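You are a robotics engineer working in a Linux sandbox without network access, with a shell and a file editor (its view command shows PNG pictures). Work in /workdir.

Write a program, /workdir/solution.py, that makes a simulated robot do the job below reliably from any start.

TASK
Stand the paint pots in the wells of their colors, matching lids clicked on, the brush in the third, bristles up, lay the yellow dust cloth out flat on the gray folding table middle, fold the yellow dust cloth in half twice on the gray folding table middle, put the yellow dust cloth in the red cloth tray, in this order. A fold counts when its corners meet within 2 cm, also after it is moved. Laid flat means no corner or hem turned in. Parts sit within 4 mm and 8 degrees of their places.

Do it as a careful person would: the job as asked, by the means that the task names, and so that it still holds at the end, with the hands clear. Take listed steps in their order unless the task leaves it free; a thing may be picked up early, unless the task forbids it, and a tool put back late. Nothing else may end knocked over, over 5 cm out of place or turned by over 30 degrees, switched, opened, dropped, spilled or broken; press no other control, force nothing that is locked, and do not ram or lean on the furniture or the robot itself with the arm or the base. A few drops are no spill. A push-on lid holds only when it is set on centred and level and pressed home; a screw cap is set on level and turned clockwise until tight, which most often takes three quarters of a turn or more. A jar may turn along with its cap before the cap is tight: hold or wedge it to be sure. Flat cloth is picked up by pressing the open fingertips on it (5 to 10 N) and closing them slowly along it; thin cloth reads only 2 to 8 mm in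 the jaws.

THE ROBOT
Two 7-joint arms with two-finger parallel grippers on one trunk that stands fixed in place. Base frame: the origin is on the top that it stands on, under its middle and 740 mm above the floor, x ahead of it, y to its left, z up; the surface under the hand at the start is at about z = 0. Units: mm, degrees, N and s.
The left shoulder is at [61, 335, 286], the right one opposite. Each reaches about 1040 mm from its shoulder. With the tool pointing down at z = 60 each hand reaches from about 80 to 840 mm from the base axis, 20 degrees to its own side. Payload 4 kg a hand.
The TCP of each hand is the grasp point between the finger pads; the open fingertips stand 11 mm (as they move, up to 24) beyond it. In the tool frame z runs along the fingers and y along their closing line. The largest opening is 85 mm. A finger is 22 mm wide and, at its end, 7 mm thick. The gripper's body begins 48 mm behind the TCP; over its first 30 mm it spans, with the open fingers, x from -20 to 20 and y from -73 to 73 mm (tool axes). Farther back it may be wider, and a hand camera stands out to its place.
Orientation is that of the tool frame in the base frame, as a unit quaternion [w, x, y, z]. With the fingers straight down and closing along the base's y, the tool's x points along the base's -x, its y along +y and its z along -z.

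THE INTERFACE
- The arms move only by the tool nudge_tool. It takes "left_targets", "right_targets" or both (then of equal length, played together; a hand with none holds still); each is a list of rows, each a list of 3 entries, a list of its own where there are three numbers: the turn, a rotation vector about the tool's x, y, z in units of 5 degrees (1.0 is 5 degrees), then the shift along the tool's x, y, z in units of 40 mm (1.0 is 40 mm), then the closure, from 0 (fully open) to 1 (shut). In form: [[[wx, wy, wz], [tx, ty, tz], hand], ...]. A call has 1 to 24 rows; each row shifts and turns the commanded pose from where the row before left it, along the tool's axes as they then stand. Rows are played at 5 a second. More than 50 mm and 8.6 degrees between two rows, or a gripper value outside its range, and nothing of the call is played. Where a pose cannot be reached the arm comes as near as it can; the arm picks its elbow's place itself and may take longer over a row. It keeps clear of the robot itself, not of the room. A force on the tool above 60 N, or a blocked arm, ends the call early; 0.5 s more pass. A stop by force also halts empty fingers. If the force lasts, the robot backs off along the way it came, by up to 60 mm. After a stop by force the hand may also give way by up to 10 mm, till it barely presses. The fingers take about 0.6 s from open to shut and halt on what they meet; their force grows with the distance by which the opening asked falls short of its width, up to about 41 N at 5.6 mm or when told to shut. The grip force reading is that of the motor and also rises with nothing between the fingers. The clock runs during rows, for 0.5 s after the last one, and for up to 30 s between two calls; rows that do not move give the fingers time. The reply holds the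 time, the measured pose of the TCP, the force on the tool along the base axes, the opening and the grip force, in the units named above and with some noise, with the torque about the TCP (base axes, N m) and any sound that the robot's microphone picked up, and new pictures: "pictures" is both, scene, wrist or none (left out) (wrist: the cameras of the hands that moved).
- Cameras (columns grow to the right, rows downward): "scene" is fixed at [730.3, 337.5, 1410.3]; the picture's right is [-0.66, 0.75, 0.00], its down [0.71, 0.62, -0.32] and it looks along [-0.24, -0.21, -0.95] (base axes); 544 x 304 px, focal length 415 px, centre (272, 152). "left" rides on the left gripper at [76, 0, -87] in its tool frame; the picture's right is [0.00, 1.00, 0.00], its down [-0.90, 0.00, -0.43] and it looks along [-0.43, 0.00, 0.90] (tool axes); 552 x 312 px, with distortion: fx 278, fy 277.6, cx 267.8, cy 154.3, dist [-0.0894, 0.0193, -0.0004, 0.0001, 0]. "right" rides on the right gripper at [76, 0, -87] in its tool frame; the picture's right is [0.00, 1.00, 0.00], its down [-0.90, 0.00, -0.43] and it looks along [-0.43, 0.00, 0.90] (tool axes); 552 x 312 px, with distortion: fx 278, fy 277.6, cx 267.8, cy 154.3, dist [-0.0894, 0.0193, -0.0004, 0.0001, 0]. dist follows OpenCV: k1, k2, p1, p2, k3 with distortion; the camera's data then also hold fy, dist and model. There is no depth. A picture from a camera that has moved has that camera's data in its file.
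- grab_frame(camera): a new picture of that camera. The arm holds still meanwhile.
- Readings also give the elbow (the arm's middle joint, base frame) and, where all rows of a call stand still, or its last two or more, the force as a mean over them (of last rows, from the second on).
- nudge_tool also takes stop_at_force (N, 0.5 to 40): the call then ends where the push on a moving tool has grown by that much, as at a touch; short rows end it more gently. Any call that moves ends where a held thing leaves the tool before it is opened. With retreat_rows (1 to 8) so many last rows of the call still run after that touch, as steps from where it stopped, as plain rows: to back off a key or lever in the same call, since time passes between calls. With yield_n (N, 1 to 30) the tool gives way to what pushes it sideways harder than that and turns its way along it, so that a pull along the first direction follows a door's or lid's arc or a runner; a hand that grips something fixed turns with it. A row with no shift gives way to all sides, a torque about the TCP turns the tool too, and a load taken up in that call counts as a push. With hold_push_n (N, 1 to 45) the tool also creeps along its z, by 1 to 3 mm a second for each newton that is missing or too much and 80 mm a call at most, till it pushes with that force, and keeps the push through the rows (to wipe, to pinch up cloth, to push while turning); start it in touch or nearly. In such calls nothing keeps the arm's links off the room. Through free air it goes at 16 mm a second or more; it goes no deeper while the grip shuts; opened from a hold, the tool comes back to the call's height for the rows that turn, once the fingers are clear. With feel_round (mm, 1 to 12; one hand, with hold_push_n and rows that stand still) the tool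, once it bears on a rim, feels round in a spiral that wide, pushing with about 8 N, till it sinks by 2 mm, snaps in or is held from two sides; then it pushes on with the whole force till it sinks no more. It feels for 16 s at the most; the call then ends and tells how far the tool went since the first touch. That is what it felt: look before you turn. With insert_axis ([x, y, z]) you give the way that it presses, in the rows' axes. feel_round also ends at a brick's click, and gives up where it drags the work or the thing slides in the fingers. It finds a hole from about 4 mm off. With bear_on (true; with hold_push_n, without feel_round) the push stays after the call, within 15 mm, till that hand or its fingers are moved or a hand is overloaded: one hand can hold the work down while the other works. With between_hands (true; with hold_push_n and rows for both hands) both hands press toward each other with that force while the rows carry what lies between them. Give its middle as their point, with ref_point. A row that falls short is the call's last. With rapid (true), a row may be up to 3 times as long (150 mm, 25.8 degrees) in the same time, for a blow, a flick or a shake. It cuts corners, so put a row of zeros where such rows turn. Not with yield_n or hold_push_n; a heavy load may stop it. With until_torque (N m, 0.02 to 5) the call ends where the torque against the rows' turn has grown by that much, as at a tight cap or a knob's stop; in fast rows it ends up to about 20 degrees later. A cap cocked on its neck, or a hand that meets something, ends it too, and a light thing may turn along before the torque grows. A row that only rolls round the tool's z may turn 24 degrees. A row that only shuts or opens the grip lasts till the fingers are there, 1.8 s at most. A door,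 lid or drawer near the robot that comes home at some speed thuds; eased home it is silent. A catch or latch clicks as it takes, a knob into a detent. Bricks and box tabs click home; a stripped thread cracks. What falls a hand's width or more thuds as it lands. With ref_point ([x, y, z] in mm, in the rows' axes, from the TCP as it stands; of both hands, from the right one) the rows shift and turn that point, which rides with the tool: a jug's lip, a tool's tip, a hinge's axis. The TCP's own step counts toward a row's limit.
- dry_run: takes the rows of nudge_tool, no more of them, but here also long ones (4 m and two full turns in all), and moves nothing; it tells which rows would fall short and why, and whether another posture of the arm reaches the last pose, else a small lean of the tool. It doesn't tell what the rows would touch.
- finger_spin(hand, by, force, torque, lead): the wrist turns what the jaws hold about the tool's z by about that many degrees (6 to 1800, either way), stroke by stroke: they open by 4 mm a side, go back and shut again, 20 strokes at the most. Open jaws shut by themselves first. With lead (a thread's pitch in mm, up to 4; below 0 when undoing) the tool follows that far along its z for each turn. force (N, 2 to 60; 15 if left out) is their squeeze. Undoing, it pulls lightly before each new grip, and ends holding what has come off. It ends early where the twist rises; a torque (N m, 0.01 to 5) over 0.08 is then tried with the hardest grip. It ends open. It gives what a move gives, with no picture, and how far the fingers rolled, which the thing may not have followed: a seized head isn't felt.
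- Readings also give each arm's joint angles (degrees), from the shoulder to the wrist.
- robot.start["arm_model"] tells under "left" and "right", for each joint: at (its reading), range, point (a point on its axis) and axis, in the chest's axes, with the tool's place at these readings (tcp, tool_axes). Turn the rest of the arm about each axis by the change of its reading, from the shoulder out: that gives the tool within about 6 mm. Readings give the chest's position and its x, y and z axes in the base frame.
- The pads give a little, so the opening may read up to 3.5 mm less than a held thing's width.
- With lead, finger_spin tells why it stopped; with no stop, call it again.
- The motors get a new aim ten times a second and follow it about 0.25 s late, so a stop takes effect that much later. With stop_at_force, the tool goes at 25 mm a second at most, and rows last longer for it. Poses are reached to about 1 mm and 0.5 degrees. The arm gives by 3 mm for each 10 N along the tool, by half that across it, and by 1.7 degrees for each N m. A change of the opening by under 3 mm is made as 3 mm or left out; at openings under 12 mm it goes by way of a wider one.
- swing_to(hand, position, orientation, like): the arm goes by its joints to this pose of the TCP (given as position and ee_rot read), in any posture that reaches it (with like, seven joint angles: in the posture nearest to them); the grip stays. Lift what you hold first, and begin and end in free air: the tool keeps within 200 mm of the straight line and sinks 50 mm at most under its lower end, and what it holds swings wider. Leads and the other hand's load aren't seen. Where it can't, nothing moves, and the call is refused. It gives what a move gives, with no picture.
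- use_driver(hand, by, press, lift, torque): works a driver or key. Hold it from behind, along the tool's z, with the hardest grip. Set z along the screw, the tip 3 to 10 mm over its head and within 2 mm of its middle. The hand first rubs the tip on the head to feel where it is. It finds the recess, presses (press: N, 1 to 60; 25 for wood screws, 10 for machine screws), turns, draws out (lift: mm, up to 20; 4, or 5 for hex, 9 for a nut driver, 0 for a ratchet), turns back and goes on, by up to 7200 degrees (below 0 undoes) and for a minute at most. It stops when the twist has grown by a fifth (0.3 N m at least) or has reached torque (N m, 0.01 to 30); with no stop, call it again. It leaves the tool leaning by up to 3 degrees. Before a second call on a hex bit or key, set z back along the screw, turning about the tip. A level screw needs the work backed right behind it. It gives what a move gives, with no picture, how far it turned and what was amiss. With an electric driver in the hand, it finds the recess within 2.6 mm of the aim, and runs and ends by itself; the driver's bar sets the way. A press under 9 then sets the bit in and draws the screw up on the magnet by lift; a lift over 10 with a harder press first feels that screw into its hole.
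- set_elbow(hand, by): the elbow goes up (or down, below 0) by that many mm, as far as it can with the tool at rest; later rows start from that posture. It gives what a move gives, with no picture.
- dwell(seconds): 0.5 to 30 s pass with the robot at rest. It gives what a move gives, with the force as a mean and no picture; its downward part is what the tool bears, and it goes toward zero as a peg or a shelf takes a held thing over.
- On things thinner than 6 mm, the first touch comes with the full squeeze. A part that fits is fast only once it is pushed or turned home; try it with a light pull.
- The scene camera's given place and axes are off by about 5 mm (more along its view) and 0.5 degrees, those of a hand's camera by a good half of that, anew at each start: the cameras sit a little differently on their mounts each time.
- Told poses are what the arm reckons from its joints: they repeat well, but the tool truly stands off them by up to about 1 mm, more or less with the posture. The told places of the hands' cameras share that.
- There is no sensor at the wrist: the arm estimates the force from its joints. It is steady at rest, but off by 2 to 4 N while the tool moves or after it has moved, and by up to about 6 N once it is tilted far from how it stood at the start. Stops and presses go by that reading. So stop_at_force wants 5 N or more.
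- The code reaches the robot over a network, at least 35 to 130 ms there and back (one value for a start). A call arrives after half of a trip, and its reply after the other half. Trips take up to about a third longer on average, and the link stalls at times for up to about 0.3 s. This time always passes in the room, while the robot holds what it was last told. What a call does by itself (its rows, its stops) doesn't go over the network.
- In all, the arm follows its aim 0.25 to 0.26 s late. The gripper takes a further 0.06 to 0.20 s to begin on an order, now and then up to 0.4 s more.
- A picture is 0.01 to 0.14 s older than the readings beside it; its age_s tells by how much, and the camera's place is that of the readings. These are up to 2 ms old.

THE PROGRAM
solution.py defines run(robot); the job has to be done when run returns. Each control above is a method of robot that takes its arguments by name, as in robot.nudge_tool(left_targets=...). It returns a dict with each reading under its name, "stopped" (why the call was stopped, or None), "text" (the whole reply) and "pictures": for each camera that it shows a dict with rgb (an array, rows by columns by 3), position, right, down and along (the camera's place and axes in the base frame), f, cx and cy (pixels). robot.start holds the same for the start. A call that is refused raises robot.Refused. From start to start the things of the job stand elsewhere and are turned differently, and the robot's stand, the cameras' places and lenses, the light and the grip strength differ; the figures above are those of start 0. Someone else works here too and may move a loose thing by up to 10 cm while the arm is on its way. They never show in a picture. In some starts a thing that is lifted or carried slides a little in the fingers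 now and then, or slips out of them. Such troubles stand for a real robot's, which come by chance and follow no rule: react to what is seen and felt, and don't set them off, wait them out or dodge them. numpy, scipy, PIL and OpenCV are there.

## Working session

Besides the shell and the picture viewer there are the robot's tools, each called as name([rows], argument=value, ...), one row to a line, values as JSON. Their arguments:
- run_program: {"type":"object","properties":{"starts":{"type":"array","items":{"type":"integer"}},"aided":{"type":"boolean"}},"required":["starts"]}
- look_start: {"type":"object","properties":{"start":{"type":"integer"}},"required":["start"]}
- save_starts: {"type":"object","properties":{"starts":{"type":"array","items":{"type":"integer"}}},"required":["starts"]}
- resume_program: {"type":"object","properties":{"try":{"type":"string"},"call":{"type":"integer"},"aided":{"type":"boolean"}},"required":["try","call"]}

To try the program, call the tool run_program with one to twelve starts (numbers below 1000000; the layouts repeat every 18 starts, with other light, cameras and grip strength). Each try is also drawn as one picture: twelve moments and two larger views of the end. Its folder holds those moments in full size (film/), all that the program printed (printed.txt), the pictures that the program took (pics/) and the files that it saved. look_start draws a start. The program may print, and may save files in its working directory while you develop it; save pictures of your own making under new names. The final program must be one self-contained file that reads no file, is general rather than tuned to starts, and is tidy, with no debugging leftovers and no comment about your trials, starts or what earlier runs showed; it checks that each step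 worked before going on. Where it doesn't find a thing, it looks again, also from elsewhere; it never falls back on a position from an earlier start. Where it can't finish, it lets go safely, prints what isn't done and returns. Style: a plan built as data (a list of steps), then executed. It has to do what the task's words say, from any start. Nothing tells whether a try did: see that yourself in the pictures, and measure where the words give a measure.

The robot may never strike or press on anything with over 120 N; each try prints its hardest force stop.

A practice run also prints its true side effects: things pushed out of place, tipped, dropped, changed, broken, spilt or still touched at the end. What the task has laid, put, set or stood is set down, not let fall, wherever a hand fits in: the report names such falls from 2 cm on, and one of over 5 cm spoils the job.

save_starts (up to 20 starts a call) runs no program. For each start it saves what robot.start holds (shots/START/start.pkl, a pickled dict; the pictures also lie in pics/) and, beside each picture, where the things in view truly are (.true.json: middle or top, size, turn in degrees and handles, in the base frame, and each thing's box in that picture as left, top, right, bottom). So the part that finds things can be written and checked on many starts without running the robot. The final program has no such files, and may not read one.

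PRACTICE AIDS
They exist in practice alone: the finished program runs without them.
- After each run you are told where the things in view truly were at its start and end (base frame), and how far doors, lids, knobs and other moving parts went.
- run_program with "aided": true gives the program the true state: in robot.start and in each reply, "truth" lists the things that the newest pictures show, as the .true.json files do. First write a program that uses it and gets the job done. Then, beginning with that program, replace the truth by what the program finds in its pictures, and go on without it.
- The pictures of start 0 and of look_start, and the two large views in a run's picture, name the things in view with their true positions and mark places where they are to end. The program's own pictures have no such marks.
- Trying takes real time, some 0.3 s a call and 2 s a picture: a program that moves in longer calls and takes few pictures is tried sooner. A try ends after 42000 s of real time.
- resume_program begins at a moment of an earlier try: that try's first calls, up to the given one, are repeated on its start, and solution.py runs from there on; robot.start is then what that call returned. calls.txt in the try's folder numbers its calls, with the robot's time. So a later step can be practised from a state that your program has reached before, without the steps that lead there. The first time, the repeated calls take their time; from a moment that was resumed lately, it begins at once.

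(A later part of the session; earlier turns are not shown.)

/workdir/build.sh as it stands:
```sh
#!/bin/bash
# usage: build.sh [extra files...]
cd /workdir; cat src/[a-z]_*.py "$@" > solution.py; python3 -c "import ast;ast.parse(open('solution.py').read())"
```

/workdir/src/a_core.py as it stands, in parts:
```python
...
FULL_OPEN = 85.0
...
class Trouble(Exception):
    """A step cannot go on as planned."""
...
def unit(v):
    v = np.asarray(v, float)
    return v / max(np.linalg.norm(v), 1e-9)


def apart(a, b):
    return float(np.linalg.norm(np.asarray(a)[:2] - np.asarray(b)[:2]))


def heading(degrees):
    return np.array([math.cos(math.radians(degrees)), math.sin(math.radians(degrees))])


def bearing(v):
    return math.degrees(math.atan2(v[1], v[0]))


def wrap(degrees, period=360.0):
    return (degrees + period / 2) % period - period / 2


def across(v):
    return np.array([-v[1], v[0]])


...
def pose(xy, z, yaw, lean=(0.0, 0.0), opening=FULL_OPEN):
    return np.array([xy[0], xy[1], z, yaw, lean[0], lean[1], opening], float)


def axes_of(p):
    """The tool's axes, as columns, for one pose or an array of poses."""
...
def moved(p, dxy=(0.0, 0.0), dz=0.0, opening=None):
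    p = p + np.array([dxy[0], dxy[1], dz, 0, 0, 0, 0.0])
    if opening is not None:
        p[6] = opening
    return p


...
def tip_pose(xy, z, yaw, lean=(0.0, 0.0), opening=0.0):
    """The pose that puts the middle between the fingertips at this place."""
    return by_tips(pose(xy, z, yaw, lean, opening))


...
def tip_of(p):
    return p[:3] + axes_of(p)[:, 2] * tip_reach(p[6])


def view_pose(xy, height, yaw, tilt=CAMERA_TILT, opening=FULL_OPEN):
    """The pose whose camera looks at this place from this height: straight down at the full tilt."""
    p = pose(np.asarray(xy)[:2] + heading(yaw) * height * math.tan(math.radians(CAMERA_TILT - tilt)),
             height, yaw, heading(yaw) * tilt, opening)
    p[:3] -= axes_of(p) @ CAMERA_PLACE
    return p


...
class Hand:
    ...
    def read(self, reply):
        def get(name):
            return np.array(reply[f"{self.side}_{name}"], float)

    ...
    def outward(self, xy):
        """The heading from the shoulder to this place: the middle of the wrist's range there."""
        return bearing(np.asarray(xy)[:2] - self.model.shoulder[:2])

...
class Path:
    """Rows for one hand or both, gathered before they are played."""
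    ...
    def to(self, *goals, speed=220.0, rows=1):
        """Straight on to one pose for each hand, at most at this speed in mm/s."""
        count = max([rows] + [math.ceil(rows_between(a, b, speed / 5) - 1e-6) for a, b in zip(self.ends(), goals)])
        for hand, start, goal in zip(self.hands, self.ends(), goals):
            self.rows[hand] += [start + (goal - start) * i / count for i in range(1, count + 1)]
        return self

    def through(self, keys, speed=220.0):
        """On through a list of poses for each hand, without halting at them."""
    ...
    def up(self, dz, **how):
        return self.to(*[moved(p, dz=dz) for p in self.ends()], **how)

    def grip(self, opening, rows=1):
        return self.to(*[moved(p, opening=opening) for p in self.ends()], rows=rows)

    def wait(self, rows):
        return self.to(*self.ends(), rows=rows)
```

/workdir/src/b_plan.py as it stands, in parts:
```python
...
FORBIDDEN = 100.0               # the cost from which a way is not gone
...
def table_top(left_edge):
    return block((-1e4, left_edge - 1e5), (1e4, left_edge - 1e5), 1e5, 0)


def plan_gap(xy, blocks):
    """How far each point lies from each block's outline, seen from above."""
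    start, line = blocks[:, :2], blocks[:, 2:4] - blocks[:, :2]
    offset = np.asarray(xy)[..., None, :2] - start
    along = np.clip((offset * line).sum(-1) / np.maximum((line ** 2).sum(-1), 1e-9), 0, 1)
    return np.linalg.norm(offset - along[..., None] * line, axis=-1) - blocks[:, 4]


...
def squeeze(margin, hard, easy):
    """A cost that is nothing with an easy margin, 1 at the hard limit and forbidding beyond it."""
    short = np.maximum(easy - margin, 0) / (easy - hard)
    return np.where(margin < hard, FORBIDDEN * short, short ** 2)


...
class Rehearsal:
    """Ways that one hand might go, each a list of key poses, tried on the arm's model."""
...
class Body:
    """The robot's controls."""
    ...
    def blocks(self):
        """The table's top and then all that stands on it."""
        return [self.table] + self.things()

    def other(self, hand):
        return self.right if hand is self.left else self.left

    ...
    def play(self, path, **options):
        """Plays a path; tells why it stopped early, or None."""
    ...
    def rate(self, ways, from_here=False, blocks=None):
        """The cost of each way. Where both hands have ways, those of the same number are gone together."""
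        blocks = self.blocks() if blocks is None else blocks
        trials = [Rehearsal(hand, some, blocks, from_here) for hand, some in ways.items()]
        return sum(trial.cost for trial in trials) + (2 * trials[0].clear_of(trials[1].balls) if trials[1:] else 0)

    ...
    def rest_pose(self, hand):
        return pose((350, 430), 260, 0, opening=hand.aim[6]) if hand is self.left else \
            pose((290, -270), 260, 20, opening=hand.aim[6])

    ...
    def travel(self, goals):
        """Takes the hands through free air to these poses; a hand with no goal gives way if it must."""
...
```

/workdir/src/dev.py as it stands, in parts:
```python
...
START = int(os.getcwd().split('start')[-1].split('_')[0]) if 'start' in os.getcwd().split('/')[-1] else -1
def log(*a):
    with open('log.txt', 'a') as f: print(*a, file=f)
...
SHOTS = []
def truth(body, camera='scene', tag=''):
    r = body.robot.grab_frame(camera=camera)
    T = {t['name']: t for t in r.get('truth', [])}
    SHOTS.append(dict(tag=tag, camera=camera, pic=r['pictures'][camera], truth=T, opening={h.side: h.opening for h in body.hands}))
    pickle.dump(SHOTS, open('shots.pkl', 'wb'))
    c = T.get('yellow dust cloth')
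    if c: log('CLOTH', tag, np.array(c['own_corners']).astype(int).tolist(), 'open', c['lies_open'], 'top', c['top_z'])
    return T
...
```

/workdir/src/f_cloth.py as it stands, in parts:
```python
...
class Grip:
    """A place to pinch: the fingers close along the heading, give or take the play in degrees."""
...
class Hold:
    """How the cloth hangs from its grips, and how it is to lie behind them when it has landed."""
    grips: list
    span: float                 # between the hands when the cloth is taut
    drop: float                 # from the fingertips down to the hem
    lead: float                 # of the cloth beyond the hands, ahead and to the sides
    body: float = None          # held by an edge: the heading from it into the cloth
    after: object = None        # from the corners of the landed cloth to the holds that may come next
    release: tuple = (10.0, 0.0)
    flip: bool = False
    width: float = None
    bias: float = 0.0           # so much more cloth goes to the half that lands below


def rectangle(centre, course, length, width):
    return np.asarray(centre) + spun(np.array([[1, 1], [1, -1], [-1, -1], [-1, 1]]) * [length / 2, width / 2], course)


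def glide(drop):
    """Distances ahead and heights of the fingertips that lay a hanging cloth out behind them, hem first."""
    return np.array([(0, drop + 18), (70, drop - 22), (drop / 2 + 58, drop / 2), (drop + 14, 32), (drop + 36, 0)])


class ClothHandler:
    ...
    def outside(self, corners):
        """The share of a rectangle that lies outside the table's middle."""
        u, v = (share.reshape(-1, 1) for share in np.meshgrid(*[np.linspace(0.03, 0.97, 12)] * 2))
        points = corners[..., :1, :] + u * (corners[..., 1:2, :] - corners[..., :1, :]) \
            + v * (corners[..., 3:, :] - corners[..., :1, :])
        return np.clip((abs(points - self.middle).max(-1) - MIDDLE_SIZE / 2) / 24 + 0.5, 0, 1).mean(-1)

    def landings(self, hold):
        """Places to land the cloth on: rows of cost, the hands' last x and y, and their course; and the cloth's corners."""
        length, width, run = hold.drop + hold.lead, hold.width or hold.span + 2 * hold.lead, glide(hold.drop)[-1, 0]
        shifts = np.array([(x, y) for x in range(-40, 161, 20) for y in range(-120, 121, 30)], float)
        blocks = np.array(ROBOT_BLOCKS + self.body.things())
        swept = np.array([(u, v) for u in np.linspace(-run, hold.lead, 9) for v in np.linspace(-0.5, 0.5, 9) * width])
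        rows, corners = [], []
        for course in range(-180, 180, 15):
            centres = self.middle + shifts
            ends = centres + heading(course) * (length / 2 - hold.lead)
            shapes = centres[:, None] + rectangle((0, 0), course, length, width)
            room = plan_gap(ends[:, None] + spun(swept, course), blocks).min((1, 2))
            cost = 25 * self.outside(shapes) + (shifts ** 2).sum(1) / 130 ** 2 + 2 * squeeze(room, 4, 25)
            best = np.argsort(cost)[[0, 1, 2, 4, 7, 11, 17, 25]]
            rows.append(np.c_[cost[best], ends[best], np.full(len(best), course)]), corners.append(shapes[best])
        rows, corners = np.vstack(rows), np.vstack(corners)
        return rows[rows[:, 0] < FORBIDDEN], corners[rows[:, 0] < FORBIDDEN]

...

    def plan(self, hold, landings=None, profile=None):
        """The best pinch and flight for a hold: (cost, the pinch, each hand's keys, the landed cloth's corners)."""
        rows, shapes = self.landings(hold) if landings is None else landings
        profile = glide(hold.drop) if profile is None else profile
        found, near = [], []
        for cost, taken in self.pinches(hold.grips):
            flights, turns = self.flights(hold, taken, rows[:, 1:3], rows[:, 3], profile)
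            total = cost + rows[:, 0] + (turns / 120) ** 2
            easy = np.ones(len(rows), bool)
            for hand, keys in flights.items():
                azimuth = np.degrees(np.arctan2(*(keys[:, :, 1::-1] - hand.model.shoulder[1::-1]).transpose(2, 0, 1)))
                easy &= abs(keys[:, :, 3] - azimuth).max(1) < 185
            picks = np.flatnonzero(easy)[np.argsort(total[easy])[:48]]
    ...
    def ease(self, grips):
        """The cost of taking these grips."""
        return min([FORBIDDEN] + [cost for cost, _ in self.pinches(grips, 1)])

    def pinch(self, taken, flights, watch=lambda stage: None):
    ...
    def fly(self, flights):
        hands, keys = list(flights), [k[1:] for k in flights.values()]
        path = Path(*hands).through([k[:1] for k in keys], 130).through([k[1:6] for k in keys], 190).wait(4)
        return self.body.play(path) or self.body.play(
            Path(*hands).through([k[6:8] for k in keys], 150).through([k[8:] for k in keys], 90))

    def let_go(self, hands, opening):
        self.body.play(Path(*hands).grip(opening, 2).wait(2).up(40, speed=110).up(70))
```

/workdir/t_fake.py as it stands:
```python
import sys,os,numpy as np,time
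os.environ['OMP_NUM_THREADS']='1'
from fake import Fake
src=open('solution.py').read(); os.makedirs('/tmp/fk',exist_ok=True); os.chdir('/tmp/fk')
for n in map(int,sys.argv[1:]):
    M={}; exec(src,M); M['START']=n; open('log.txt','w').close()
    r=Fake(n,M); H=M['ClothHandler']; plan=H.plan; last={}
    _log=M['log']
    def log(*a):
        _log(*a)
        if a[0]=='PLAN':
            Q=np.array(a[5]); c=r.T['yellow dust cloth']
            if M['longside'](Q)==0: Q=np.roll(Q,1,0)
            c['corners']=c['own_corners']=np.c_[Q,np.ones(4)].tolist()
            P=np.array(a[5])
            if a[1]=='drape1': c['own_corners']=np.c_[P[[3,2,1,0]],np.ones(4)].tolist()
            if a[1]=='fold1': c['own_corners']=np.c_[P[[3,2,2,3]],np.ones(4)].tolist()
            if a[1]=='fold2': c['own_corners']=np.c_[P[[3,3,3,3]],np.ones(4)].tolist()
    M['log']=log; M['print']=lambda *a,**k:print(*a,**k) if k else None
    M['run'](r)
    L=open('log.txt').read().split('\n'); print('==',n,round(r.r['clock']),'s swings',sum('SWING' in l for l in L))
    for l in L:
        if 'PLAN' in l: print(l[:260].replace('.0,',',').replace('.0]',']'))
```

View /workdir/v/a.png

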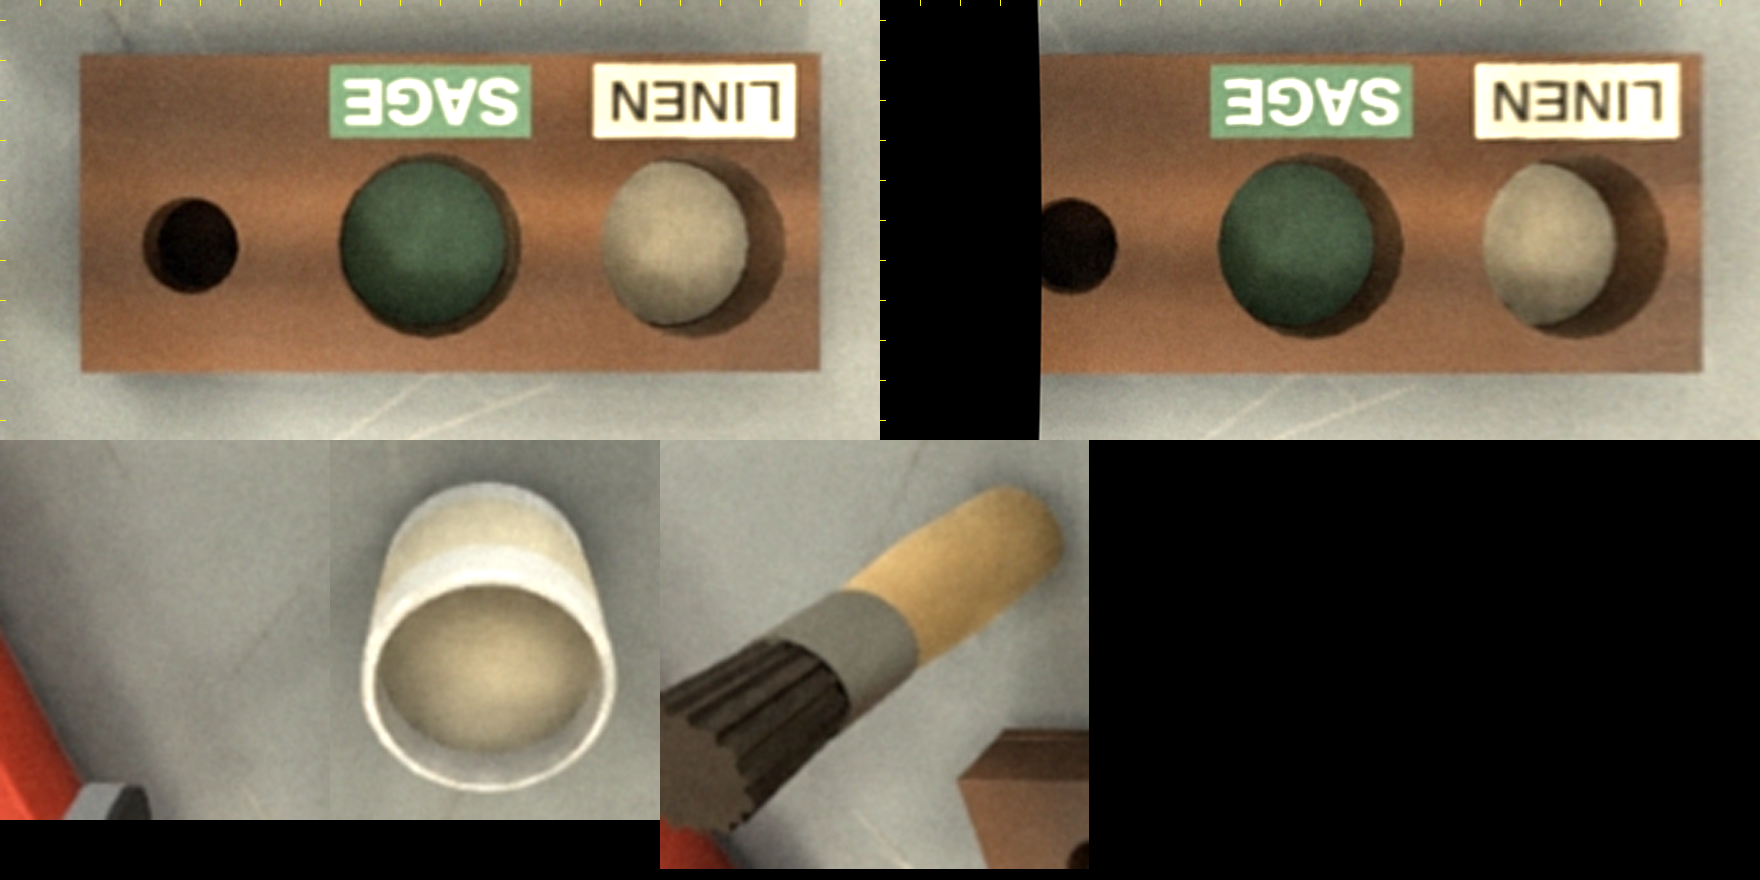

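```bash
cd /workdir
cat > src/e_parts.py <<'E'


# ---------------------------------------------------------------- handling pots, lids and the brush

@dataclasses.dataclass(eq=False)
class Part:
    name: str
    width: float
    height: float
    grip: float                 # how high above its underside the fingertips take it
    xy: np.ndarray = None
    foot: float = 0.0

    @property
    def block(self):
        return block(self.xy, self.xy, self.width / 2, self.foot + self.height)

    def held_at(self, xy, foot, yaw, lean, room=0.0):
        """The hand's pose when the part stands so in its fingers, which are open by some room."""
        p = tip_pose(xy, foot + self.grip + 11 * math.sin(math.radians(abs(lean))), yaw, heading(yaw) * lean, self.width)
        return moved(p, heading(yaw) * math.tan(math.radians(lean)) * min(12.0, (self.height - self.grip) / 2),
                     opening=min(FULL_OPEN, self.width + room))


class PartHandler:
    """The left hand's work with things that stand."""

    def __init__(self, body):
        self.body, self.hand = body, body.left

    def holds(self, part, goal, rim, row, others):
        """The cheapest way to hold a part from where it stands to the goal: its two headings and its lean."""
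        hand, leans = self.hand, (0, -7, 7, -14, 14, -22, 22, -30, 30)
        picks = hand.outward(part.xy) + np.arange(-135, 136, 15)
        places = np.array([yaw + turn for yaw in hand.yaws(goal, row) for turn in (0, -20, 20)])
        costs = []
        for xy, foot, rise, yaws, room in ((part.xy, part.foot, 110, picks, 26), (goal, rim - 10, 45, places, 14)):
            lows = [part.held_at(xy, foot, yaw, lean, room) for lean in leans for yaw in yaws]
            ways = np.array([[moved(low, dz=rise), moved(low, dz=25), low] for low in lows])
            costs.append(Rehearsal(hand, ways, [self.body.table] + others, steps=1).cost.reshape(len(leans), -1))
        total = costs[0][:, :, None] + costs[1][:, None] + (np.array(leans)[:, None, None] / 7) ** 2 \
            + ((picks[:, None] - places) / 120) ** 2 + ((picks[:, None] - hand.aim[3]) / 150) ** 2 \
            + (wrap(places - row, 180) / 25) ** 2
        lean, pick, place = np.unravel_index(np.argmin(total), total.shape)
        if total.min() >= FORBIDDEN:
            raise Trouble(f"no way to hold the {part.name}")
        return picks[pick], places[place], leans[lean]

    def carry(self, part, hover, foot, others):
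        """Takes the held part, low and round the other things, to a pose in which its underside is this high."""
        start, ways, extra = self.hand.aim, [], []
        side = np.r_[unit(across(hover - start)), np.zeros(5)]
        for low in (16, 36, 70, 108):
            for bow in (0, -50, 50, -100, 100, -160, 160):
                keys = start + np.outer([0, 0, 0.35, 0.7, 1, 1], hover - start) + np.outer([0, 0, bow, bow, 0, 0], side)
                keys[1:5, 2] = hover[2] - foot + np.array([low, low, max(low, foot), max(low, foot)])
                ways.append(keys), extra.append(low / 30 + abs(bow) / 80)
        ways = np.array(ways)
        steps = (ways[:, 1:-1, None] + np.diff(ways[:, 1:], axis=1)[:, :, None] * np.linspace(0, 1, 9)[:, None])
        steps = steps.reshape(len(ways), -1, 7)
        others = np.array(others)
        room = np.maximum(plan_gap(steps, others) - part.width / 2, (steps[..., 2:3] - hover[2] + foot - others[:, 5]) * 2)
        cost = Rehearsal(self.hand, ways, [self.body.table, *others], True, leaving=True).cost + extra \
            + 3 * squeeze(room.min((1, 2)), 6, 20)
        way = ways[np.argmin(cost) if cost.min() < FORBIDDEN else -7]
        return self.body.play(Path(self.hand).to(way[1], speed=90).through([way[2:]], 130).wait(1))
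E
python3 - <<'E'
p='src/f_cloth.py'; s=open(p).read()
s=s.replace('''    bias: float = 0.0           # so much more cloth goes to the half that lands below
''','''    bias: float = 0.0           # so much more cloth goes to the half that lands below
    profile: np.ndarray = None  # distances ahead and heights of the fingertips as they lay it down
    lies: tuple = None          # how far it reaches behind the hands and ahead of them in the end

    def __post_init__(self):
        self.width = self.width or self.span + 2 * self.lead
        self.profile = glide(self.drop) if self.profile is None else self.profile
        self.lies = self.lies or (self.drop, self.lead)
''')
s=s.replace('''        length, width, run = hold.drop + hold.lead, hold.width or hold.span + 2 * hold.lead, glide(hold.drop)[-1, 0]
''','''        length, width, run = sum(hold.lies), hold.width, hold.profile[:, 0] - hold.profile[-1, 0]
''')
s=s.replace("np.linspace(-run, hold.lead, 9)","np.linspace(run[0], run.max() + 15, 9)")
s=s.replace("(length / 2 - hold.lead)","(length / 2 - hold.lies[1])")
s=s.replace("profile = glide(hold.drop) if profile is None else profile\n        found","profile = hold.profile\n        found").replace("def plan(self, hold, landings=None, profile=None)","def plan(self, hold, landings=None)")
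open(p,'w').write(s)
E
cat > src/x6.py <<'E'
def tray_blocks(t):
    P = rectangle(t['centre'][:2], t['yaw'], 220, 190)
    return [block(P[i], P[i - 1], 3, 30) for i in range(4)]
def fold_hold(Q, i, opening, inset, height=2, upright=12, **kw):
    Q = np.roll(Q, -i, 0); a, b = (Q[0] + Q[1]) / 2, (Q[2] + Q[3]) / 2; u = unit(b - a)
    length = (apart(Q[0], Q[1]) + apart(Q[2], Q[3])) / 2
    return Hold([Grip(a + u * inset, bearing(u) + 90, opening, height=height, upright=upright), Grip(b - u * inset, bearing(u) + 90, opening, height=height, upright=upright)],
                apart(a, b) - 2 * inset - 2, length / 2 - opening / 2, inset, **kw)
def longside(Q): return int(apart(Q[1], Q[2]) > apart(Q[0], Q[1]))
def corner_hold(C, i, j, side, other, opening, **kw):
    c = C.mean(0); grips = [Grip(C[k] + unit(unit(C[k-1] - C[k]) + unit(C[(k+1) % 4] - C[k])) * opening / 2, bearing(unit(C[k-1] - C[k]) + unit(C[(k+1) % 4] - C[k])), opening, 20) for k in (i, j)]
    lead = opening / 2 * 0.707
    return Hold(grips, side - 2 * lead - 2, other - lead - opening / 4, lead, bearing(c - (C[i] + C[j]) / 2), **kw)
def edge_grips(Q, d, inset, height, roll=25):
    u = unit(Q[1] - Q[0]); e = across(u); e *= np.sign((Q.mean(0) - Q[0]) @ e); op = d + 10
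    return [Grip(p + e * (d - op / 2), bearing(e), op, 0, height, roll=roll, upright=6) for p in (Q[0] + u * inset, Q[1] - u * inset)]
def s_hold(Q, d, z):
    g = edge_grips(Q, d, 14, 2.5); D = 270 - d; h = 22
    return Hold(g, apart(g[0].xy, g[1].xy) - 1, D, 14, g[0].heading, flip=True, release=(z, 0), lies=(d, 135 - d),
                profile=np.array([(0, D + 18), (70, D - 22), (D / 2 + 58, D / 2), (D + 2, 64), (h + 130, 76), (h + d + 42, 60), (h + d + 12, 38), (h + d, 0)]))

def rigid(b, T, mid, tray):
    L = b.left; P = PartHandler(b); hc = mid + (400, 34)
    parts = {n: Part(n, w, h, g, np.array(T[n]['centre'][:2])) for n, w, h, g in (('green paint pot', 44, 50, 24), ('cream paint pot', 44, 50, 24), ('green pot lid', 51, 13, 2.5), ('cream pot lid', 51, 13, 2.5), ('stubby touch-up brush', 21, 92, 40))}
    fixed = tray_blocks(tray) + [block(hc + (-58, 0), hc + (58, 0), 48, 22)]
    heap = [block(*[T['yellow dust cloth']['centre'][:2]] * 2, 110, 55)]
    b.things = lambda: fixed + [p.block for p in parts.values()]
    def shot(tag):
        t = truth(b, 'left', tag); SHOTS[-1]['pose'] = L.pose.copy()
        for n, p in parts.items():
            if n in t: p.xy = np.array(t[n]['centre'][:2])
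        return t
    b.travel({L: view_pose((500, 260), 450, 0), b.right: b.rest_pose(b.right)}); shot('survey')
    b.travel({L: view_pose((540, 150), 400, 0)}); shot('survey')
    for yaw, tilt, h in ((-100, 20, 230), (-10, 25, 220), (80, 20, 230), (10, 5, 220)):
        b.travel({L: view_pose(hc, h, yaw, tilt)}); shot('holder')
    for n, dx, rim, floor in (('green paint pot', -5, 22, 4), ('cream paint pot', 61, 22, 4), ('green pot lid', -5, 54, 44), ('cream pot lid', 61, 54, 44), ('stubby touch-up brush', -65, 22, 4)):
        p = parts[n]; goal = hc + (dx, -8.2); log('PART', n)
        for attempt in range(3):
            others = fixed + heap + [q.block for q in parts.values() if q is not p and apart(q.xy, goal) > 10]
            pick, place, lean = P.holds(p, goal, rim, 0, others); log('HOLD', pick, place, lean)
            was = p.xy.copy(); low = p.held_at(p.xy, 0, pick, lean, 85)
            b.travel({L: moved(low, dz=max(105, p.height + 35) - p.grip)}); shot('hover ' + n)
            if apart(was, p.xy) < 10: break
        low = p.held_at(p.xy, 0, pick, lean, 26)
        b.play(Path(L).to(moved(low, dz=p.height - p.grip + 14))); shot('near ' + n)
        b.play(Path(L).to(low, speed=70).wait(1)); shot('around ' + n)
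        b.play(Path(L).grip(p.width - (7 if 'lid' in n else 3.5), 2).wait(2)); shot('grip ' + n)
        hover = moved(p.held_at(goal, rim + 12, place, lean), opening=L.aim[6])
        P.carry(p, hover, rim + 12, others); t = shot('held ' + n); log('TRUE', t.get(n))
        b.play(Path(L).to(moved(hover, dz=floor - rim - 15), speed=25), stop_at_force=6)
        foot = lambda: L.pose[2] - hover[2] + rim + 12
        log('FOOT', n, round(foot(), 1))
        if foot() > (52.5 if 'lid' in n else floor + 8):
            b.play(Path(L).wait(3), hold_push_n=10, feel_round=5); log('FOOT felt', round(foot(), 1))
        if 'lid' in n:
            for f in (20, 32, 45):
                b.heard = ''; b.play(Path(L).wait(8), hold_push_n=f); log('FOOT push', f, round(foot(), 1), 'click' in b.heard)
                if 'click' in b.heard: break
            b.play(Path(L).to(moved(L.pose, opening=L.aim[6]), rows=2))
        shot('set ' + n)
        b.play(Path(L).grip(p.width + 14, 2).wait(1).up(max(60, p.height - p.grip + 20), speed=120)); t = shot('left ' + n); log('TRUE', t.get(n)); p.foot = floor

def run(robot):
    b = Body(robot); L, R = b.hands
    T = {t['name']: t for t in robot.start['truth']}
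    C = np.array(T['yellow dust cloth']['own_corners'])[:, :2]
    mid = np.array(T['pot holder']['centre'][:2]) - (400, 34); tray = T['red cloth tray']; tc = np.array(tray['centre'][:2])
    edge = mid[1] + 450; b.table = table_top(edge)
    V = [12, 28, 48, 46, 84, 64, 120, 138, 156, 174, 192, 210].index(START)
    d2, zrel, end, style = (44, 52)[V % 2], (14, 24)[V // 2 % 2], -1 if V % 3 == 2 else 1, V // 6
    depth, th, thr = (24, 32)[V % 2 ^ V // 2 % 2], (65, 80)[V // 3 % 2], (25, 38)[V // 2 % 2 ^ V // 6]
    log('VARIANT d', d2, 'z', zrel, 'end', end, 'style', style, 'depth', depth, 'th', th, thr)
    rigid(b, T, mid, tray)
    b.things = lambda: tray_blocks(tray) + [block(mid + (395, 26), mid + (461, 26), 27, 60), block(mid + (335, 26), mid + (335, 26), 12, 97), block(mid + (345, 34), mid + (455, 34), 45, 22)]
    H = ClothHandler(b, mid)
    def see(hand, tag):
        for cam in (hand.side, 'scene', b.other(hand).side):
            c = truth(b, cam, tag).get('yellow dust cloth')
            if c: see.C = np.array(c['own_corners']); return np.array(c['own_corners'])[:, :2], np.array(c['corners'])[:, :2]
    def look(tag, at, hand=L, yaw=None, h=330):
        yaw = (50 if hand is L else -20) if yaw is None else yaw
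        b.travel({hand: view_pose(at + heading(yaw) * -30, h, yaw), b.other(hand): b.rest_pose(b.other(hand))})
        return see(hand, tag)
    def do(hold, tag, opening=44, **kw):
        p = H.plan(hold, **kw)
        if not p: log('NO PLAN', tag); return None
        cost, taken, flights, shape = p
        log('PLAN', tag, round(cost, 1), 'cpu', 0, shape.round().tolist(), 'out', H.outside(shape).round(2), {h.side: w[-1].round().tolist() for h, (g, w) in taken.items()})
        H.pinch(taken, flights); log('GRIP', tag, [h.opening for h in taken]); H.fly(flights); H.let_go(list(taken), opening)
        return shape
    def result(tag, f):
        C = see.C; D = (C - C.mean(0))[:, :2]
        log('RES', tag, 'spread', round(max(np.linalg.norm(p - q) for p in C for q in C)), 'along', (D @ f).round(), 'side', (D @ across(f)).round(), 'z', C[:, 2])
    f1 = lambda Q: fold_hold(Q, longside(Q), 40, 12, release=(18, -35), bias=2)
    b.travel({L: b.rest_pose(L), R: b.rest_pose(R)}); C, Q = see(L, 'heap')
    def only(hold, centres, courses):
        length, width = sum(hold.lies), hold.width
        return (np.array([(0, *(np.array(c) + heading(a) * (length / 2 - hold.lies[1])), a) for c in centres for a in courses]), np.array([rectangle(c, a, length, width) for c in centres for a in courses]))
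    hold = corner_hold(C, 3, 2, 270, 330, 40, release=(18, 0), after=lambda Q: H.ease(f1(Q).grips))
    rows, shapes = H.landings(hold); k = abs(wrap(rows[:, 3], 180)) < 50
    shape = do(hold, 'drape1', landings=(rows[k], shapes[k]))
    C, Q = see(L, 'flat1')
    if V in (0, 5):
        at = C[3] + unit(C.mean(0) - C[3]) * 22; low = tip_pose(at, 3, 0)
        b.travel({R: moved(low, dz=60)}); b.play(Path(R).to(low, speed=100)); b.play(Path(R).wait(12), hold_push_n=15); b.play(Path(R).up(130)); C, Q = see(R, 'pressed')
    u = unit(C[3] + C[2] - C[0] - C[1]); F = np.array([C[0], C[1], C[1] + u * 329, C[0] + u * 329])
    if min(apart(C[0], C[3]), apart(C[1], C[2])) < 300: F = np.array([C[3] - u * 325, C[2] - u * 325, C[2] + u * 4, C[3] + u * 4])
    shape = do(f1(F), 'fold1', landings=only(f1(F), [(290, 30), (290, 70)], [0]))
    if shape is None: return
    C, Q = see(L, 'fold1'); log('RES fold1', (C[3] - C[0]).round(), (C[2] - C[1]).round())
    K = sorted([(C[0] + C[3]) / 2, (C[1] + C[2]) / 2], key=lambda p: -end * p[1]); w = unit(across(K[1] - K[0])); w *= np.sign((Q.mean(0) - K[0]) @ w)
    far = [0, 3] if apart(C[0], K[1]) < 50 else [1, 2]
    wide = min(166, ((Q - K[0]) @ w).max()); S = np.array([K[0], K[0] + w * wide, K[1] + w * wide, K[1]])
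    for attempt in range(2):
        hold = s_hold(S, d2, zrel); rows, shapes = H.landings(hold); k = abs(wrap(rows[:, 3] - hold.body)) < 40
        p = H.plan(hold, (rows[k], shapes[k]))
        if not p: log('NO PLAN fold2'); return
        cost, taken, fl, shape = p; hands = list(taken); e = unit(shape[0] - shape[3])
        log('PLAN', 'fold2', round(cost, 1), 'cpu', 0, shape.round().tolist(), 'e', e, {h.side: k[-1].round().tolist() for h, k in fl.items()})
        H.pinch(taken, fl); log('GRIP fold2', [h.opening for h in hands]); [truth(b, h.side, 'fold2c') for h in hands]
        if attempt or min(h.opening for h in hands) > 4 or isinstance(robot.start, dict) and 'Fake' in str(type(robot)): break
        p = Path(*hands).to(*[moved(tip_pose(g.held, 7, fl[h][0, 3], h.aim[4:6], 0)) for h, (g, _) in taken.items()], speed=60)
        b.play(p.to(*[moved(fl[h][0], dz=5) for h in hands], rows=5).up(60)); see(L, 'back'); d2 += 8
    part = lambda i, j: [fl[h][i:j] for h in hands]
    b.play(Path(*hands).through(part(1, 2), 130).through(part(2, 7), 190).wait(4))
    b.play(Path(*hands).through(part(7, 10), 140).wait(1).through(part(10, 11), 110).wait(1))
    C, Q = see(L, 'fold2l'); truth(b, 'right', 'fold2l')
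    corner = [h for h in hands if taken[h][0] is hold.grips[0]][0]; inward = unit(tip_of(fl[b.other(corner)][-1]) - tip_of(fl[corner][-1]))[:2]
    fix = C[far].mean(0) + e * d2 + inward * 14 - tip_of(fl[corner][-1])[:2]; log('FIX', fix @ e, fix @ inward, (C[far[0]] - C[far[1]]))
    fix = np.clip(fix, -25, 25)
    for h in hands: fl[h][11:, :2] += fix
    b.play(Path(*hands).through(part(11, 13), 100).through(part(13, 14), 60).wait(1)); [truth(b, h.side, 'fold2h') for h in hands]
    b.play(Path(*hands).to(*[moved(h.aim, -e * 27, opening=58) for h in hands], rows=4).wait(2)); [truth(b, h.side, 'fold2o') for h in hands]
    b.play(Path(*hands).up(40, speed=110).up(70))
    C, Q = look('fold2', shape.mean(0)); result('fold2', -e)
    # to the edge
    def stack(C, Q):
        S = np.median(C, 0); i = int(np.argmin([apart(q, S) for q in Q])); K = Q[i - 2]
        return S, unit(S - K), np.sign(across(S - K) @ (Q[i - 1] - Q[i - 3])) * np.sign(apart(Q[i], Q[i - 1]) - apart(Q[i], Q[i - 3]))
    S, g, chir = stack(C, Q); phi = 120; turn = wrap(phi - bearing(g))
    goal = np.array([400, edge + depth * .866 + 13]); back, op = ((104, 80), (70, 56))[style]
    ways = []
    for yaw in L.yaws(S, bearing(g) + 90 * (1 - style)):
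        for bow in (0, 50, 100):
            for lean in (0, -8, 8):
                p0, p1 = S - g * back, goal - heading(phi) * back
                ways.append([tip_pose(p0 + (p1 - p0) * f + (bow * k, 0), z, yaw + turn * t, heading(yaw + turn * t) * lean, op) for f, k, t, z in ((0, 0, 0, 130), (0, 0, 0, 7), (.3, .8, .45, 7), (.65, 1, .9, 7), (1, 0, 1, 7))] + [np.full(7, bow / 50 + abs(lean) / 4)])
    ways = np.array(ways); cost = b.rate({L: ways[:, :-1]}) + ways[:, -1, 0]; way = ways[np.argmin(cost), :-1]; log('PLAN drag', round(cost.min(), 1), 'cpu', 0, rectangle(goal - heading(phi) * 106, phi + 39, 165, 135).round().tolist(), turn, way[1])
    b.travel({L: way[0]}); b.play(Path(L).to(moved(way[1], dz=22)).to(way[1], speed=50)); b.play(Path(L).wait(5), hold_push_n=9)
    p = Path(L).through([way[2:] + (L.aim - way[1]) * np.eye(7)[2]], 90); R_ = p.rows[L]
    for i in range(0, len(R_) - 1, 24):
        q = Path(L); q.rows[L] += [r + (L.aim - R_[i]) * np.eye(7)[2] for r in R_[i + 1:i + 25]]; b.play(q, hold_push_n=9); truth(b, 'left', 'drag')
    b.play(Path(L).up(30, speed=80).up(70))
    C, Q = look('edge', goal - heading(phi) * 50, L, 30, 250); result('edge', heading(phi))
    S, g, _ = stack(C, Q); log('EDGE over', S[1] - edge, 'bearing', bearing(g)); phi = bearing(g)
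    at = S - g * depth; short = edge + 11 * abs(g[0]) + 4 - at[1]
    if short > 0: at = at + g * short / g[1]
    D = 213 - apart(at, S); options = []
    for k in range(4):
        a = tray['yaw'] + 90 * k; course = phi + wrap(a + chir * 39.3 - phi); f = heading(course); end_ = tc + f * (D - 106.5 - 7)
        for side in (-90, 90):
            for la in (thr, 35, 45):
                prof = [(10, D + 125, la), (10, D + 50, la), (42, D + 2, la), (D / 2 + 52, D / 2 + 4, (la + thr) / 2), (D + 18, 38, thr), (D + 36, 12, thr)]
                keys = [tip_pose(at, 4, phi + side, -g * th), tip_pose(at - g * 5, 50, phi + side, -g * (th - 15)), tip_pose(at - g * 50, 160, phi + side, -g * 40), tip_pose(at - g * 110, D + 125, phi + side, -g * 20)]
                keys += [tip_pose(end_ + f * (x - D - 36), z, course + side, -f * l) for x, z, l in prof]
                options.append((keys, f, (la - thr) / 10, rectangle(tc, a, 165, 135)))
    cost = b.rate({L: np.array([o[0] for o in options])}) + [o[2] for o in options]; keys, f, _, shape = options[np.argmin(cost)]; keys = np.array(keys)
    log('PLAN tray', round(cost.min(), 1), 'cpu', 0, shape.round().tolist(), keys[0], keys[-1])
    if cost.min() > 400: return
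    near = moved(keys[0], g * 55, opening=70)
    b.travel({L: moved(near, dz=135)}); b.play(Path(L).to(near)); truth(b, 'left', 'traya')
    b.play(Path(L).to(moved(keys[0], opening=70), speed=70).wait(1)); truth(b, 'left', 'trayb')
    b.play(Path(L).grip(14, 4).grip(0).wait(2)); log('GRIP tray', L.opening); truth(b, 'left', 'trayc')
    b.play(Path(L).through([keys[1:3]], 110).through([keys[3:5]], 190).through([keys[5:6]], 120).wait(5)); truth(b, 'right', 'hang'); truth(b, 'scene', 'hang')
    b.play(Path(L).through([keys[6:8]], 130).through([keys[8:]], 80).wait(1)); log('GRIP tray', L.opening); truth(b, 'left', 'trayh')
    A = axes_of(L.aim); up = A[:, 1] * np.sign(A[2, 1]); p = moved(L.aim, opening=32); p[:3] += up * 14
    b.play(Path(L).to(p, rows=3).wait(2)); truth(b, 'left', 'trayo')
    p = p.copy(); p[:3] -= A[:, 2] * 45
    b.play(Path(L).to(p, speed=70).up(90))
    truth(b, 'left', 'trayl')
    C, Q = look('tray', tc, R); result('tray', f)
E
./build.sh src/dev.py src/x6.py && python3 - <<'E'
s=open('t_fake.py').read()
s=s.replace("""            if a[1]=='fold2': c['own_corners']=np.c_[P[[3,3,3,3]],np.ones(4)].tolist()""","""            if a[1]=='fold2':
                i=2+int(P[3,0]<P[2,0]); c['own_corners']=np.c_[P[[i]*4],np.ones(4)].tolist(); c['corners']=np.c_[P,np.ones(4)].tolist()
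            if a[1]=='drag':
                i=np.argmax(P[:,1]); c['own_corners']=np.c_[P[[i]*4],np.ones(4)].tolist()""")
s=s.replace("if a[0]=='PLAN':","if a[0].startswith('PLAN '): a=(*a[0].split(),*a[1:])\n        if a[0]=='PLAN':").replace("if 'PLAN' in l:","if 'PLAN' in l or 'HOLD' in l:")
open('t_fake.py','w').write(s)
E
time python3 t_fake.py 12 28 48 2>&1 | cut -c1-220
```

```text
== 12 230 s swings 0
HOLD 7.5523410717537764 -7.105427357601002e-15 0
HOLD 4.922650023416608 -3.552713678800501e-15 0
HOLD -0.1871463529619761 -7.105427357601002e-15 0
HOLD 2.578896215862978 -3.552713678800501e-15 0
HOLD 4.1339612542852215 -7.105427357601002e-15 0
PLAN drape1 0.3 cpu 0 [[458, 82], [268, -108], [42, 118], [232, 308]] out 0.01 {'left': [384, 2, 24, 69, 0, 0, 40], 'right': [194, -30, 24, -43, 0, -0, 40]}
PLAN fold1 0.2 cpu 0 [[368, 163], [368, -103], [212, -103], [212, 163]] out 0.03 {'right': [167, 10, 24, 45, 0, 0, 40], 'left': [340, 183, 24, 45, 0, 0, 40]}
PLAN fold2 2.1 cpu 0 [[342, 55], [193, 15], [158, 145], [307, 185]] e [ 0.3 -1. ] {'right': [180, 106, 38, 195, 5, 1, 0], 'left': [308, 140, 38, 15, -5, -1, 0]}
PLAN drag 0.4 cpu 0 [[352, 459], [400, 585], [554, 525], [506, 399]] -33.935335921714255 [251.4  99.3  19.9  63.9   0.    0.   80. ]
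PLAN tray 0.0 cpu 0 [[529, -141], [488, -12], [645, 39], [686, -90]] [401.1 583.   14.1  29.7  32.2 -56.5   0. ] [507.2 -19.9  33.8  68.7  23.3  -9.1   0. ]
== 28 224 s swings 0
HOLD 3.5415712234901053 -3.552713678800501e-15 0
HOLD -6.379555182479254 -3.552713678800501e-15 0
HOLD -5.975937187055099 -3.552713678800501e-15 0
HOLD 6.164539028828499 -3.552713678800501e-15 0
HOLD -1.7764703634208203 3.552713678800501e-15 0
PLAN drape1 0.3 cpu 0 [[458, 82], [268, -108], [42, 118], [232, 308]] out 0.01 {'left': [390, 26, 24, 79, 0, 0, 40], 'right': [208, -15, 24, -26, 0, -0, 40]}
PLAN fold1 0.2 cpu 0 [[368, 163], [368, -103], [212, -103], [212, 163]] out 0.03 {'right': [167, 10, 24, 45, 0, 0, 40], 'left': [340, 183, 24, 45, 0, 0, 40]}
PLAN fold2 1.8 cpu 0 [[362, 55], [213, 15], [178, 145], [327, 185]] e [ 0.3 -1. ] {'right': [202, 98, 38, 195, 5, 1, 0], 'left': [330, 132, 38, 15, -5, -1, 0]}
PLAN drag 0.2 cpu 0 [[352, 465], [400, 591], [554, 532], [506, 406]] -33.935335921714255 [271.4  99.3  19.9  63.9   0.    0.   80. ]
PLAN tray 1.0 cpu 0 [[502, -207], [493, -72], [658, -61], [667, -196]] [405.1 582.1  14.1  29.8  32.3 -56.4   0. ] [516.6 -89.1  33.8  54.7  20.4 -14.4   0. ]
== 48 232 s swings 1
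HOLD 7.5523410717537764 -7.105427357601002e-15 0
HOLD 4.922650023416608 -3.552713678800501e-15 0
HOLD -0.1871463529619761 -7.105427357601002e-15 0
HOLD 2.578896215862978 -3.552713678800501e-15 0
HOLD 4.1339612542852215 -7.105427357601002e-15 0
PLAN drape1 0.3 cpu 0 [[458, 82], [268, -108], [42, 118], [232, 308]] out 0.01 {'left': [384, 2, 24, 69, 0, 0, 40], 'right': [194, -30, 24, -43, 0, -0, 40]}
PLAN fold1 0.2 cpu 0 [[368, 163], [368, -103], [212, -103], [212, 163]] out 0.03 {'right': [167, 10, 24, 45, 0, 0, 40], 'left': [340, 183, 24, 45, 0, 0, 40]}
PLAN fold2 1.7 cpu 0 [[212, 108], [368, 108], [368, -28], [212, -28]] e [0. 1.] {'right': [224, 17, 48, 180, 5, -0, 0], 'left': [356, 16, 48, -0, -6, 0, 0]}
PLAN drag 0.0 cpu 0 [[352, 465], [400, 591], [554, 532], [506, 406]] -101.08175113593262 [290.4  40.3  19.9 -48.9   0.   -0.   80. ]
PLAN tray 246.9 cpu 0 [[529, -141], [488, -12], [645, 39], [686, -90]] [405.1 582.1  14.1  29.8  32.3 -56.4   0. ] [ 542.6 -120.2   30.9  147.3   20.5   32.     0. ]
real	0m22.459s
user	0m20.558s
sys	0m1.120s
```

```bash
cd /workdir && python3 - <<'E'
s=open('src/x6.py').read()
s=s.replace("    if cost.min() > 400: return\n","""    log('PLAN parts', 0, [{k: round(float(v[0])) for k, v in Rehearsal(L, [o[0]], b.blocks()).parts.items() if v[0] > 1} for o in options[::3]]) if 'Fake' in str(type(robot)) and cost.min() > 50 else 0
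    if cost.min() > 400: return
""")
open('src/x6.py','w').write(s)
s=open('t_fake.py').read()
s=s.replace("if a[0]=='PLAN':\n","if a[0]=='PLAN' and a[1]!='parts':\n")
open('t_fake.py','w').write(s)
E
./build.sh src/dev.py src/x6.py; (python3 t_fake.py 48 46 84 64 120 > /tmp/f1.txt 2>&1 &  python3 t_fake.py 138 156 174 192 210 > /tmp/f2.txt 2>&1; wait); cat /tmp/f1.txt /tmp/f2.txt | grep -vE "HOLD|drape1|fold1" | sed -E 's/cpu 0 \[\[[^a-z]*\]\]//' | cut -c1-260
```

```text
== 48 232 s swings 1
PLAN drag 0.0  -101.08175113593262 [290.4  40.3  19.9 -48.9   0.   -0.   80. ]
PLAN tray 246.9  [405.1 582.1  14.1  29.8  32.3 -56.4   0. ] [ 542.6 -120.2   30.9  147.3   20.5   32.     0. ]
PLAN parts 0 [{'joints': 248}, {'joints': 891}, {'reach': 11048, 'joints': 1547, 'things': 402}, {'reach': 12078, 'joints': 1473, 'things': 402}, {'things': 424}, {'joints': 192, 'things': 811}, {'things': 402}, {'joints': 550, 'things': 402}]
== 46 225 s swings 0
== 84 222 s swings 0
PLAN fold2 1.8  e [ 0.3 -1. ] {'right': [202, 98, 38, 195, 5, 1, 0], 'left': [330, 132, 38, 15, -5, -1, 0]}
PLAN fold2 2.1  e [ 0.3 -1. ] {'right': [180, 106, 38, 195, 5, 1, 0], 'left': [308, 140, 38, 15, -5, -1, 0]}
PLAN drag 0.4  -33.935335921714255 [251.4  99.3  19.9  63.9   0.    0.   80. ]
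PLAN drag 0.9  -33.935335921714255 [240.9 114.2  26.6 -26.1   0.   -0.   56. ]
PLAN tray 0.0  [400.2 584.7   8.2  29.7  39.6 -69.5   0. ] [507.2 -19.9  33.8  68.7  23.3  -9.1   0. ]
PLAN tray 0.3  [404.2 583.7   8.2  29.8  39.8 -69.4   0. ] [510.3 -21.1  30.9  68.7  35.4 -13.8   0. ]
== 64 241 s swings 0
PLAN fold2 2.1  e [ 0.3 -1. ] {'right': [180, 106, 48, 195, 5, 1, 0], 'left': [307, 140, 48, 15, -5, -1, 0]}
PLAN fold2 1.6  e [-0.3  1. ] {'right': [230, 8, 38, 195, 5, 1, 0], 'left': [358, 42, 38, 15, -5, -1, 0]}
PLAN drag 1.7  -33.935335921714255 [220.9 114.2  26.6 -26.1   0.   -0.   56. ]
PLAN drag 0.0  -116.15465973892827 [290.9  41.4  19.9 -33.8   0.   -0.   80. ]
PLAN tray 1.8  [404.2 583.7   8.2  29.8  39.8 -69.4   0. ] [526.8 -77.5  33.8  43.3  17.1 -18.2   0. ]
PLAN tray 0.0  [404.2 583.7   8.2  29.8  39.8 -69.4   0. ] [514.7 -22.8  33.8  68.7  23.3  -9.1   0. ]
== 120 225 s swings 0
PLAN fold2 1.6  e [0. 1.] {'right': [224, 25, 48, 180, 5, -0, 0], 'left': [356, 24, 48, 0, -6, 0, 0]}
PLAN drag 0.1  -101.08175113593262 [264.8  18.   26.6  41.1   0.    0.   56. ]
PLAN tray 1.1  [400.2 584.7   8.2  29.7  39.6 -69.5   0. ] [633.3  21.1  33.8 -32.7 -13.5 -21.    0. ]
PLAN fold2 2.1  e [ 0.3 -1. ] {'right': [180, 106, 48, 195, 5, 1, 0], 'left': [307, 140, 48, 15, -5, -1, 0]}
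PLAN drag 1.7  -33.935335921714255 [220.9 114.2  26.6 -26.1   0.   -0.   56. ]
PLAN tray 0.0  [405.1 582.1  14.1  29.8  32.3 -56.4   0. ] [514.7 -22.8  33.8  68.7  23.3  -9.1   0. ]
== 138 225 s swings 0
PLAN fold2 1.8  e [ 0.3 -1. ] {'right': [182, 98, 48, 195, 5, 1, 0], 'left': [310, 132, 48, 15, -5, -1, 0]}
PLAN drag 1.7  -33.935335921714255 [220.9 114.2  26.6 -26.1   0.   -0.   56. ]
PLAN tray 0.0  [401.1 583.   14.1  29.7  32.2 -56.5   0. ] [507.2 -19.9  33.8  68.7  23.3  -9.1   0. ]
PLAN fold2 1.7  e [0. 1.] {'right': [224, 17, 48, 180, 5, -0, 0], 'left': [356, 16, 48, -0, -6, 0, 0]}
== 156 231 s swings 1
PLAN fold2 1.8  e [0. 1.] {'right': [224, 17, 38, 180, 5, -0, 0], 'left': [356, 16, 38, -0, -6, 0, 0]}
PLAN drag 0.1  -101.08175113593262 [264.8  18.   26.6  41.1   0.    0.   56. ]
PLAN fold2 1.8  e [ 0.3 -1. ] {'right': [182, 98, 48, 195, 5, 1, 0], 'left': [310, 132, 48, 15, -5, -1, 0]}
PLAN tray 247.9  [401.1 583.   14.1  29.7  32.2 -56.5   0. ] [ 538.2 -127.    30.9  147.3   20.5   32.     0. ]
PLAN drag 0.4  -33.935335921714255 [251.4  99.3  19.9  63.9   0.    0.   80. ]
PLAN parts 0 [{'joints': 248, 'things': 2}, {'joints': 890, 'things': 2}, {'reach': 23029, 'joints': 2992, 'things': 456}, {'reach': 17980, 'joints': 3666, 'things': 456, 'table': 1082}, {'things': 585}, {'joints': 193, 'things': 822}, {'things': 456}, {'joint
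PLAN tray 1.7  [400.2 584.7   8.2  29.7  39.6 -69.5   0. ] [506.3 -81.8  30.9  54.7  31.  -22.    0. ]
== 174 226 s swings 0
== 192 226 s swings 0
== 210 226 s swings 0
PLAN fold2 1.6  e [0. 1.] {'right': [224, 25, 48, 180, 5, -0, 0], 'left': [356, 24, 48, 0, -6, 0, 0]}
PLAN drag 0.1  -101.08175113593262 [264.8  18.   26.6  41.1   0.    0.   56. ]
PLAN tray 1.1  [400.2 584.7   8.2  29.7  39.6 -69.5   0. ] [633.3  21.1  33.8 -32.7 -13.5 -21.    0. ]
PLAN fold2 2.1  e [ 0.3 -1. ] {'right': [180, 106, 48, 195, 5, 1, 0], 'left': [307, 140, 48, 15, -5, -1, 0]}
```

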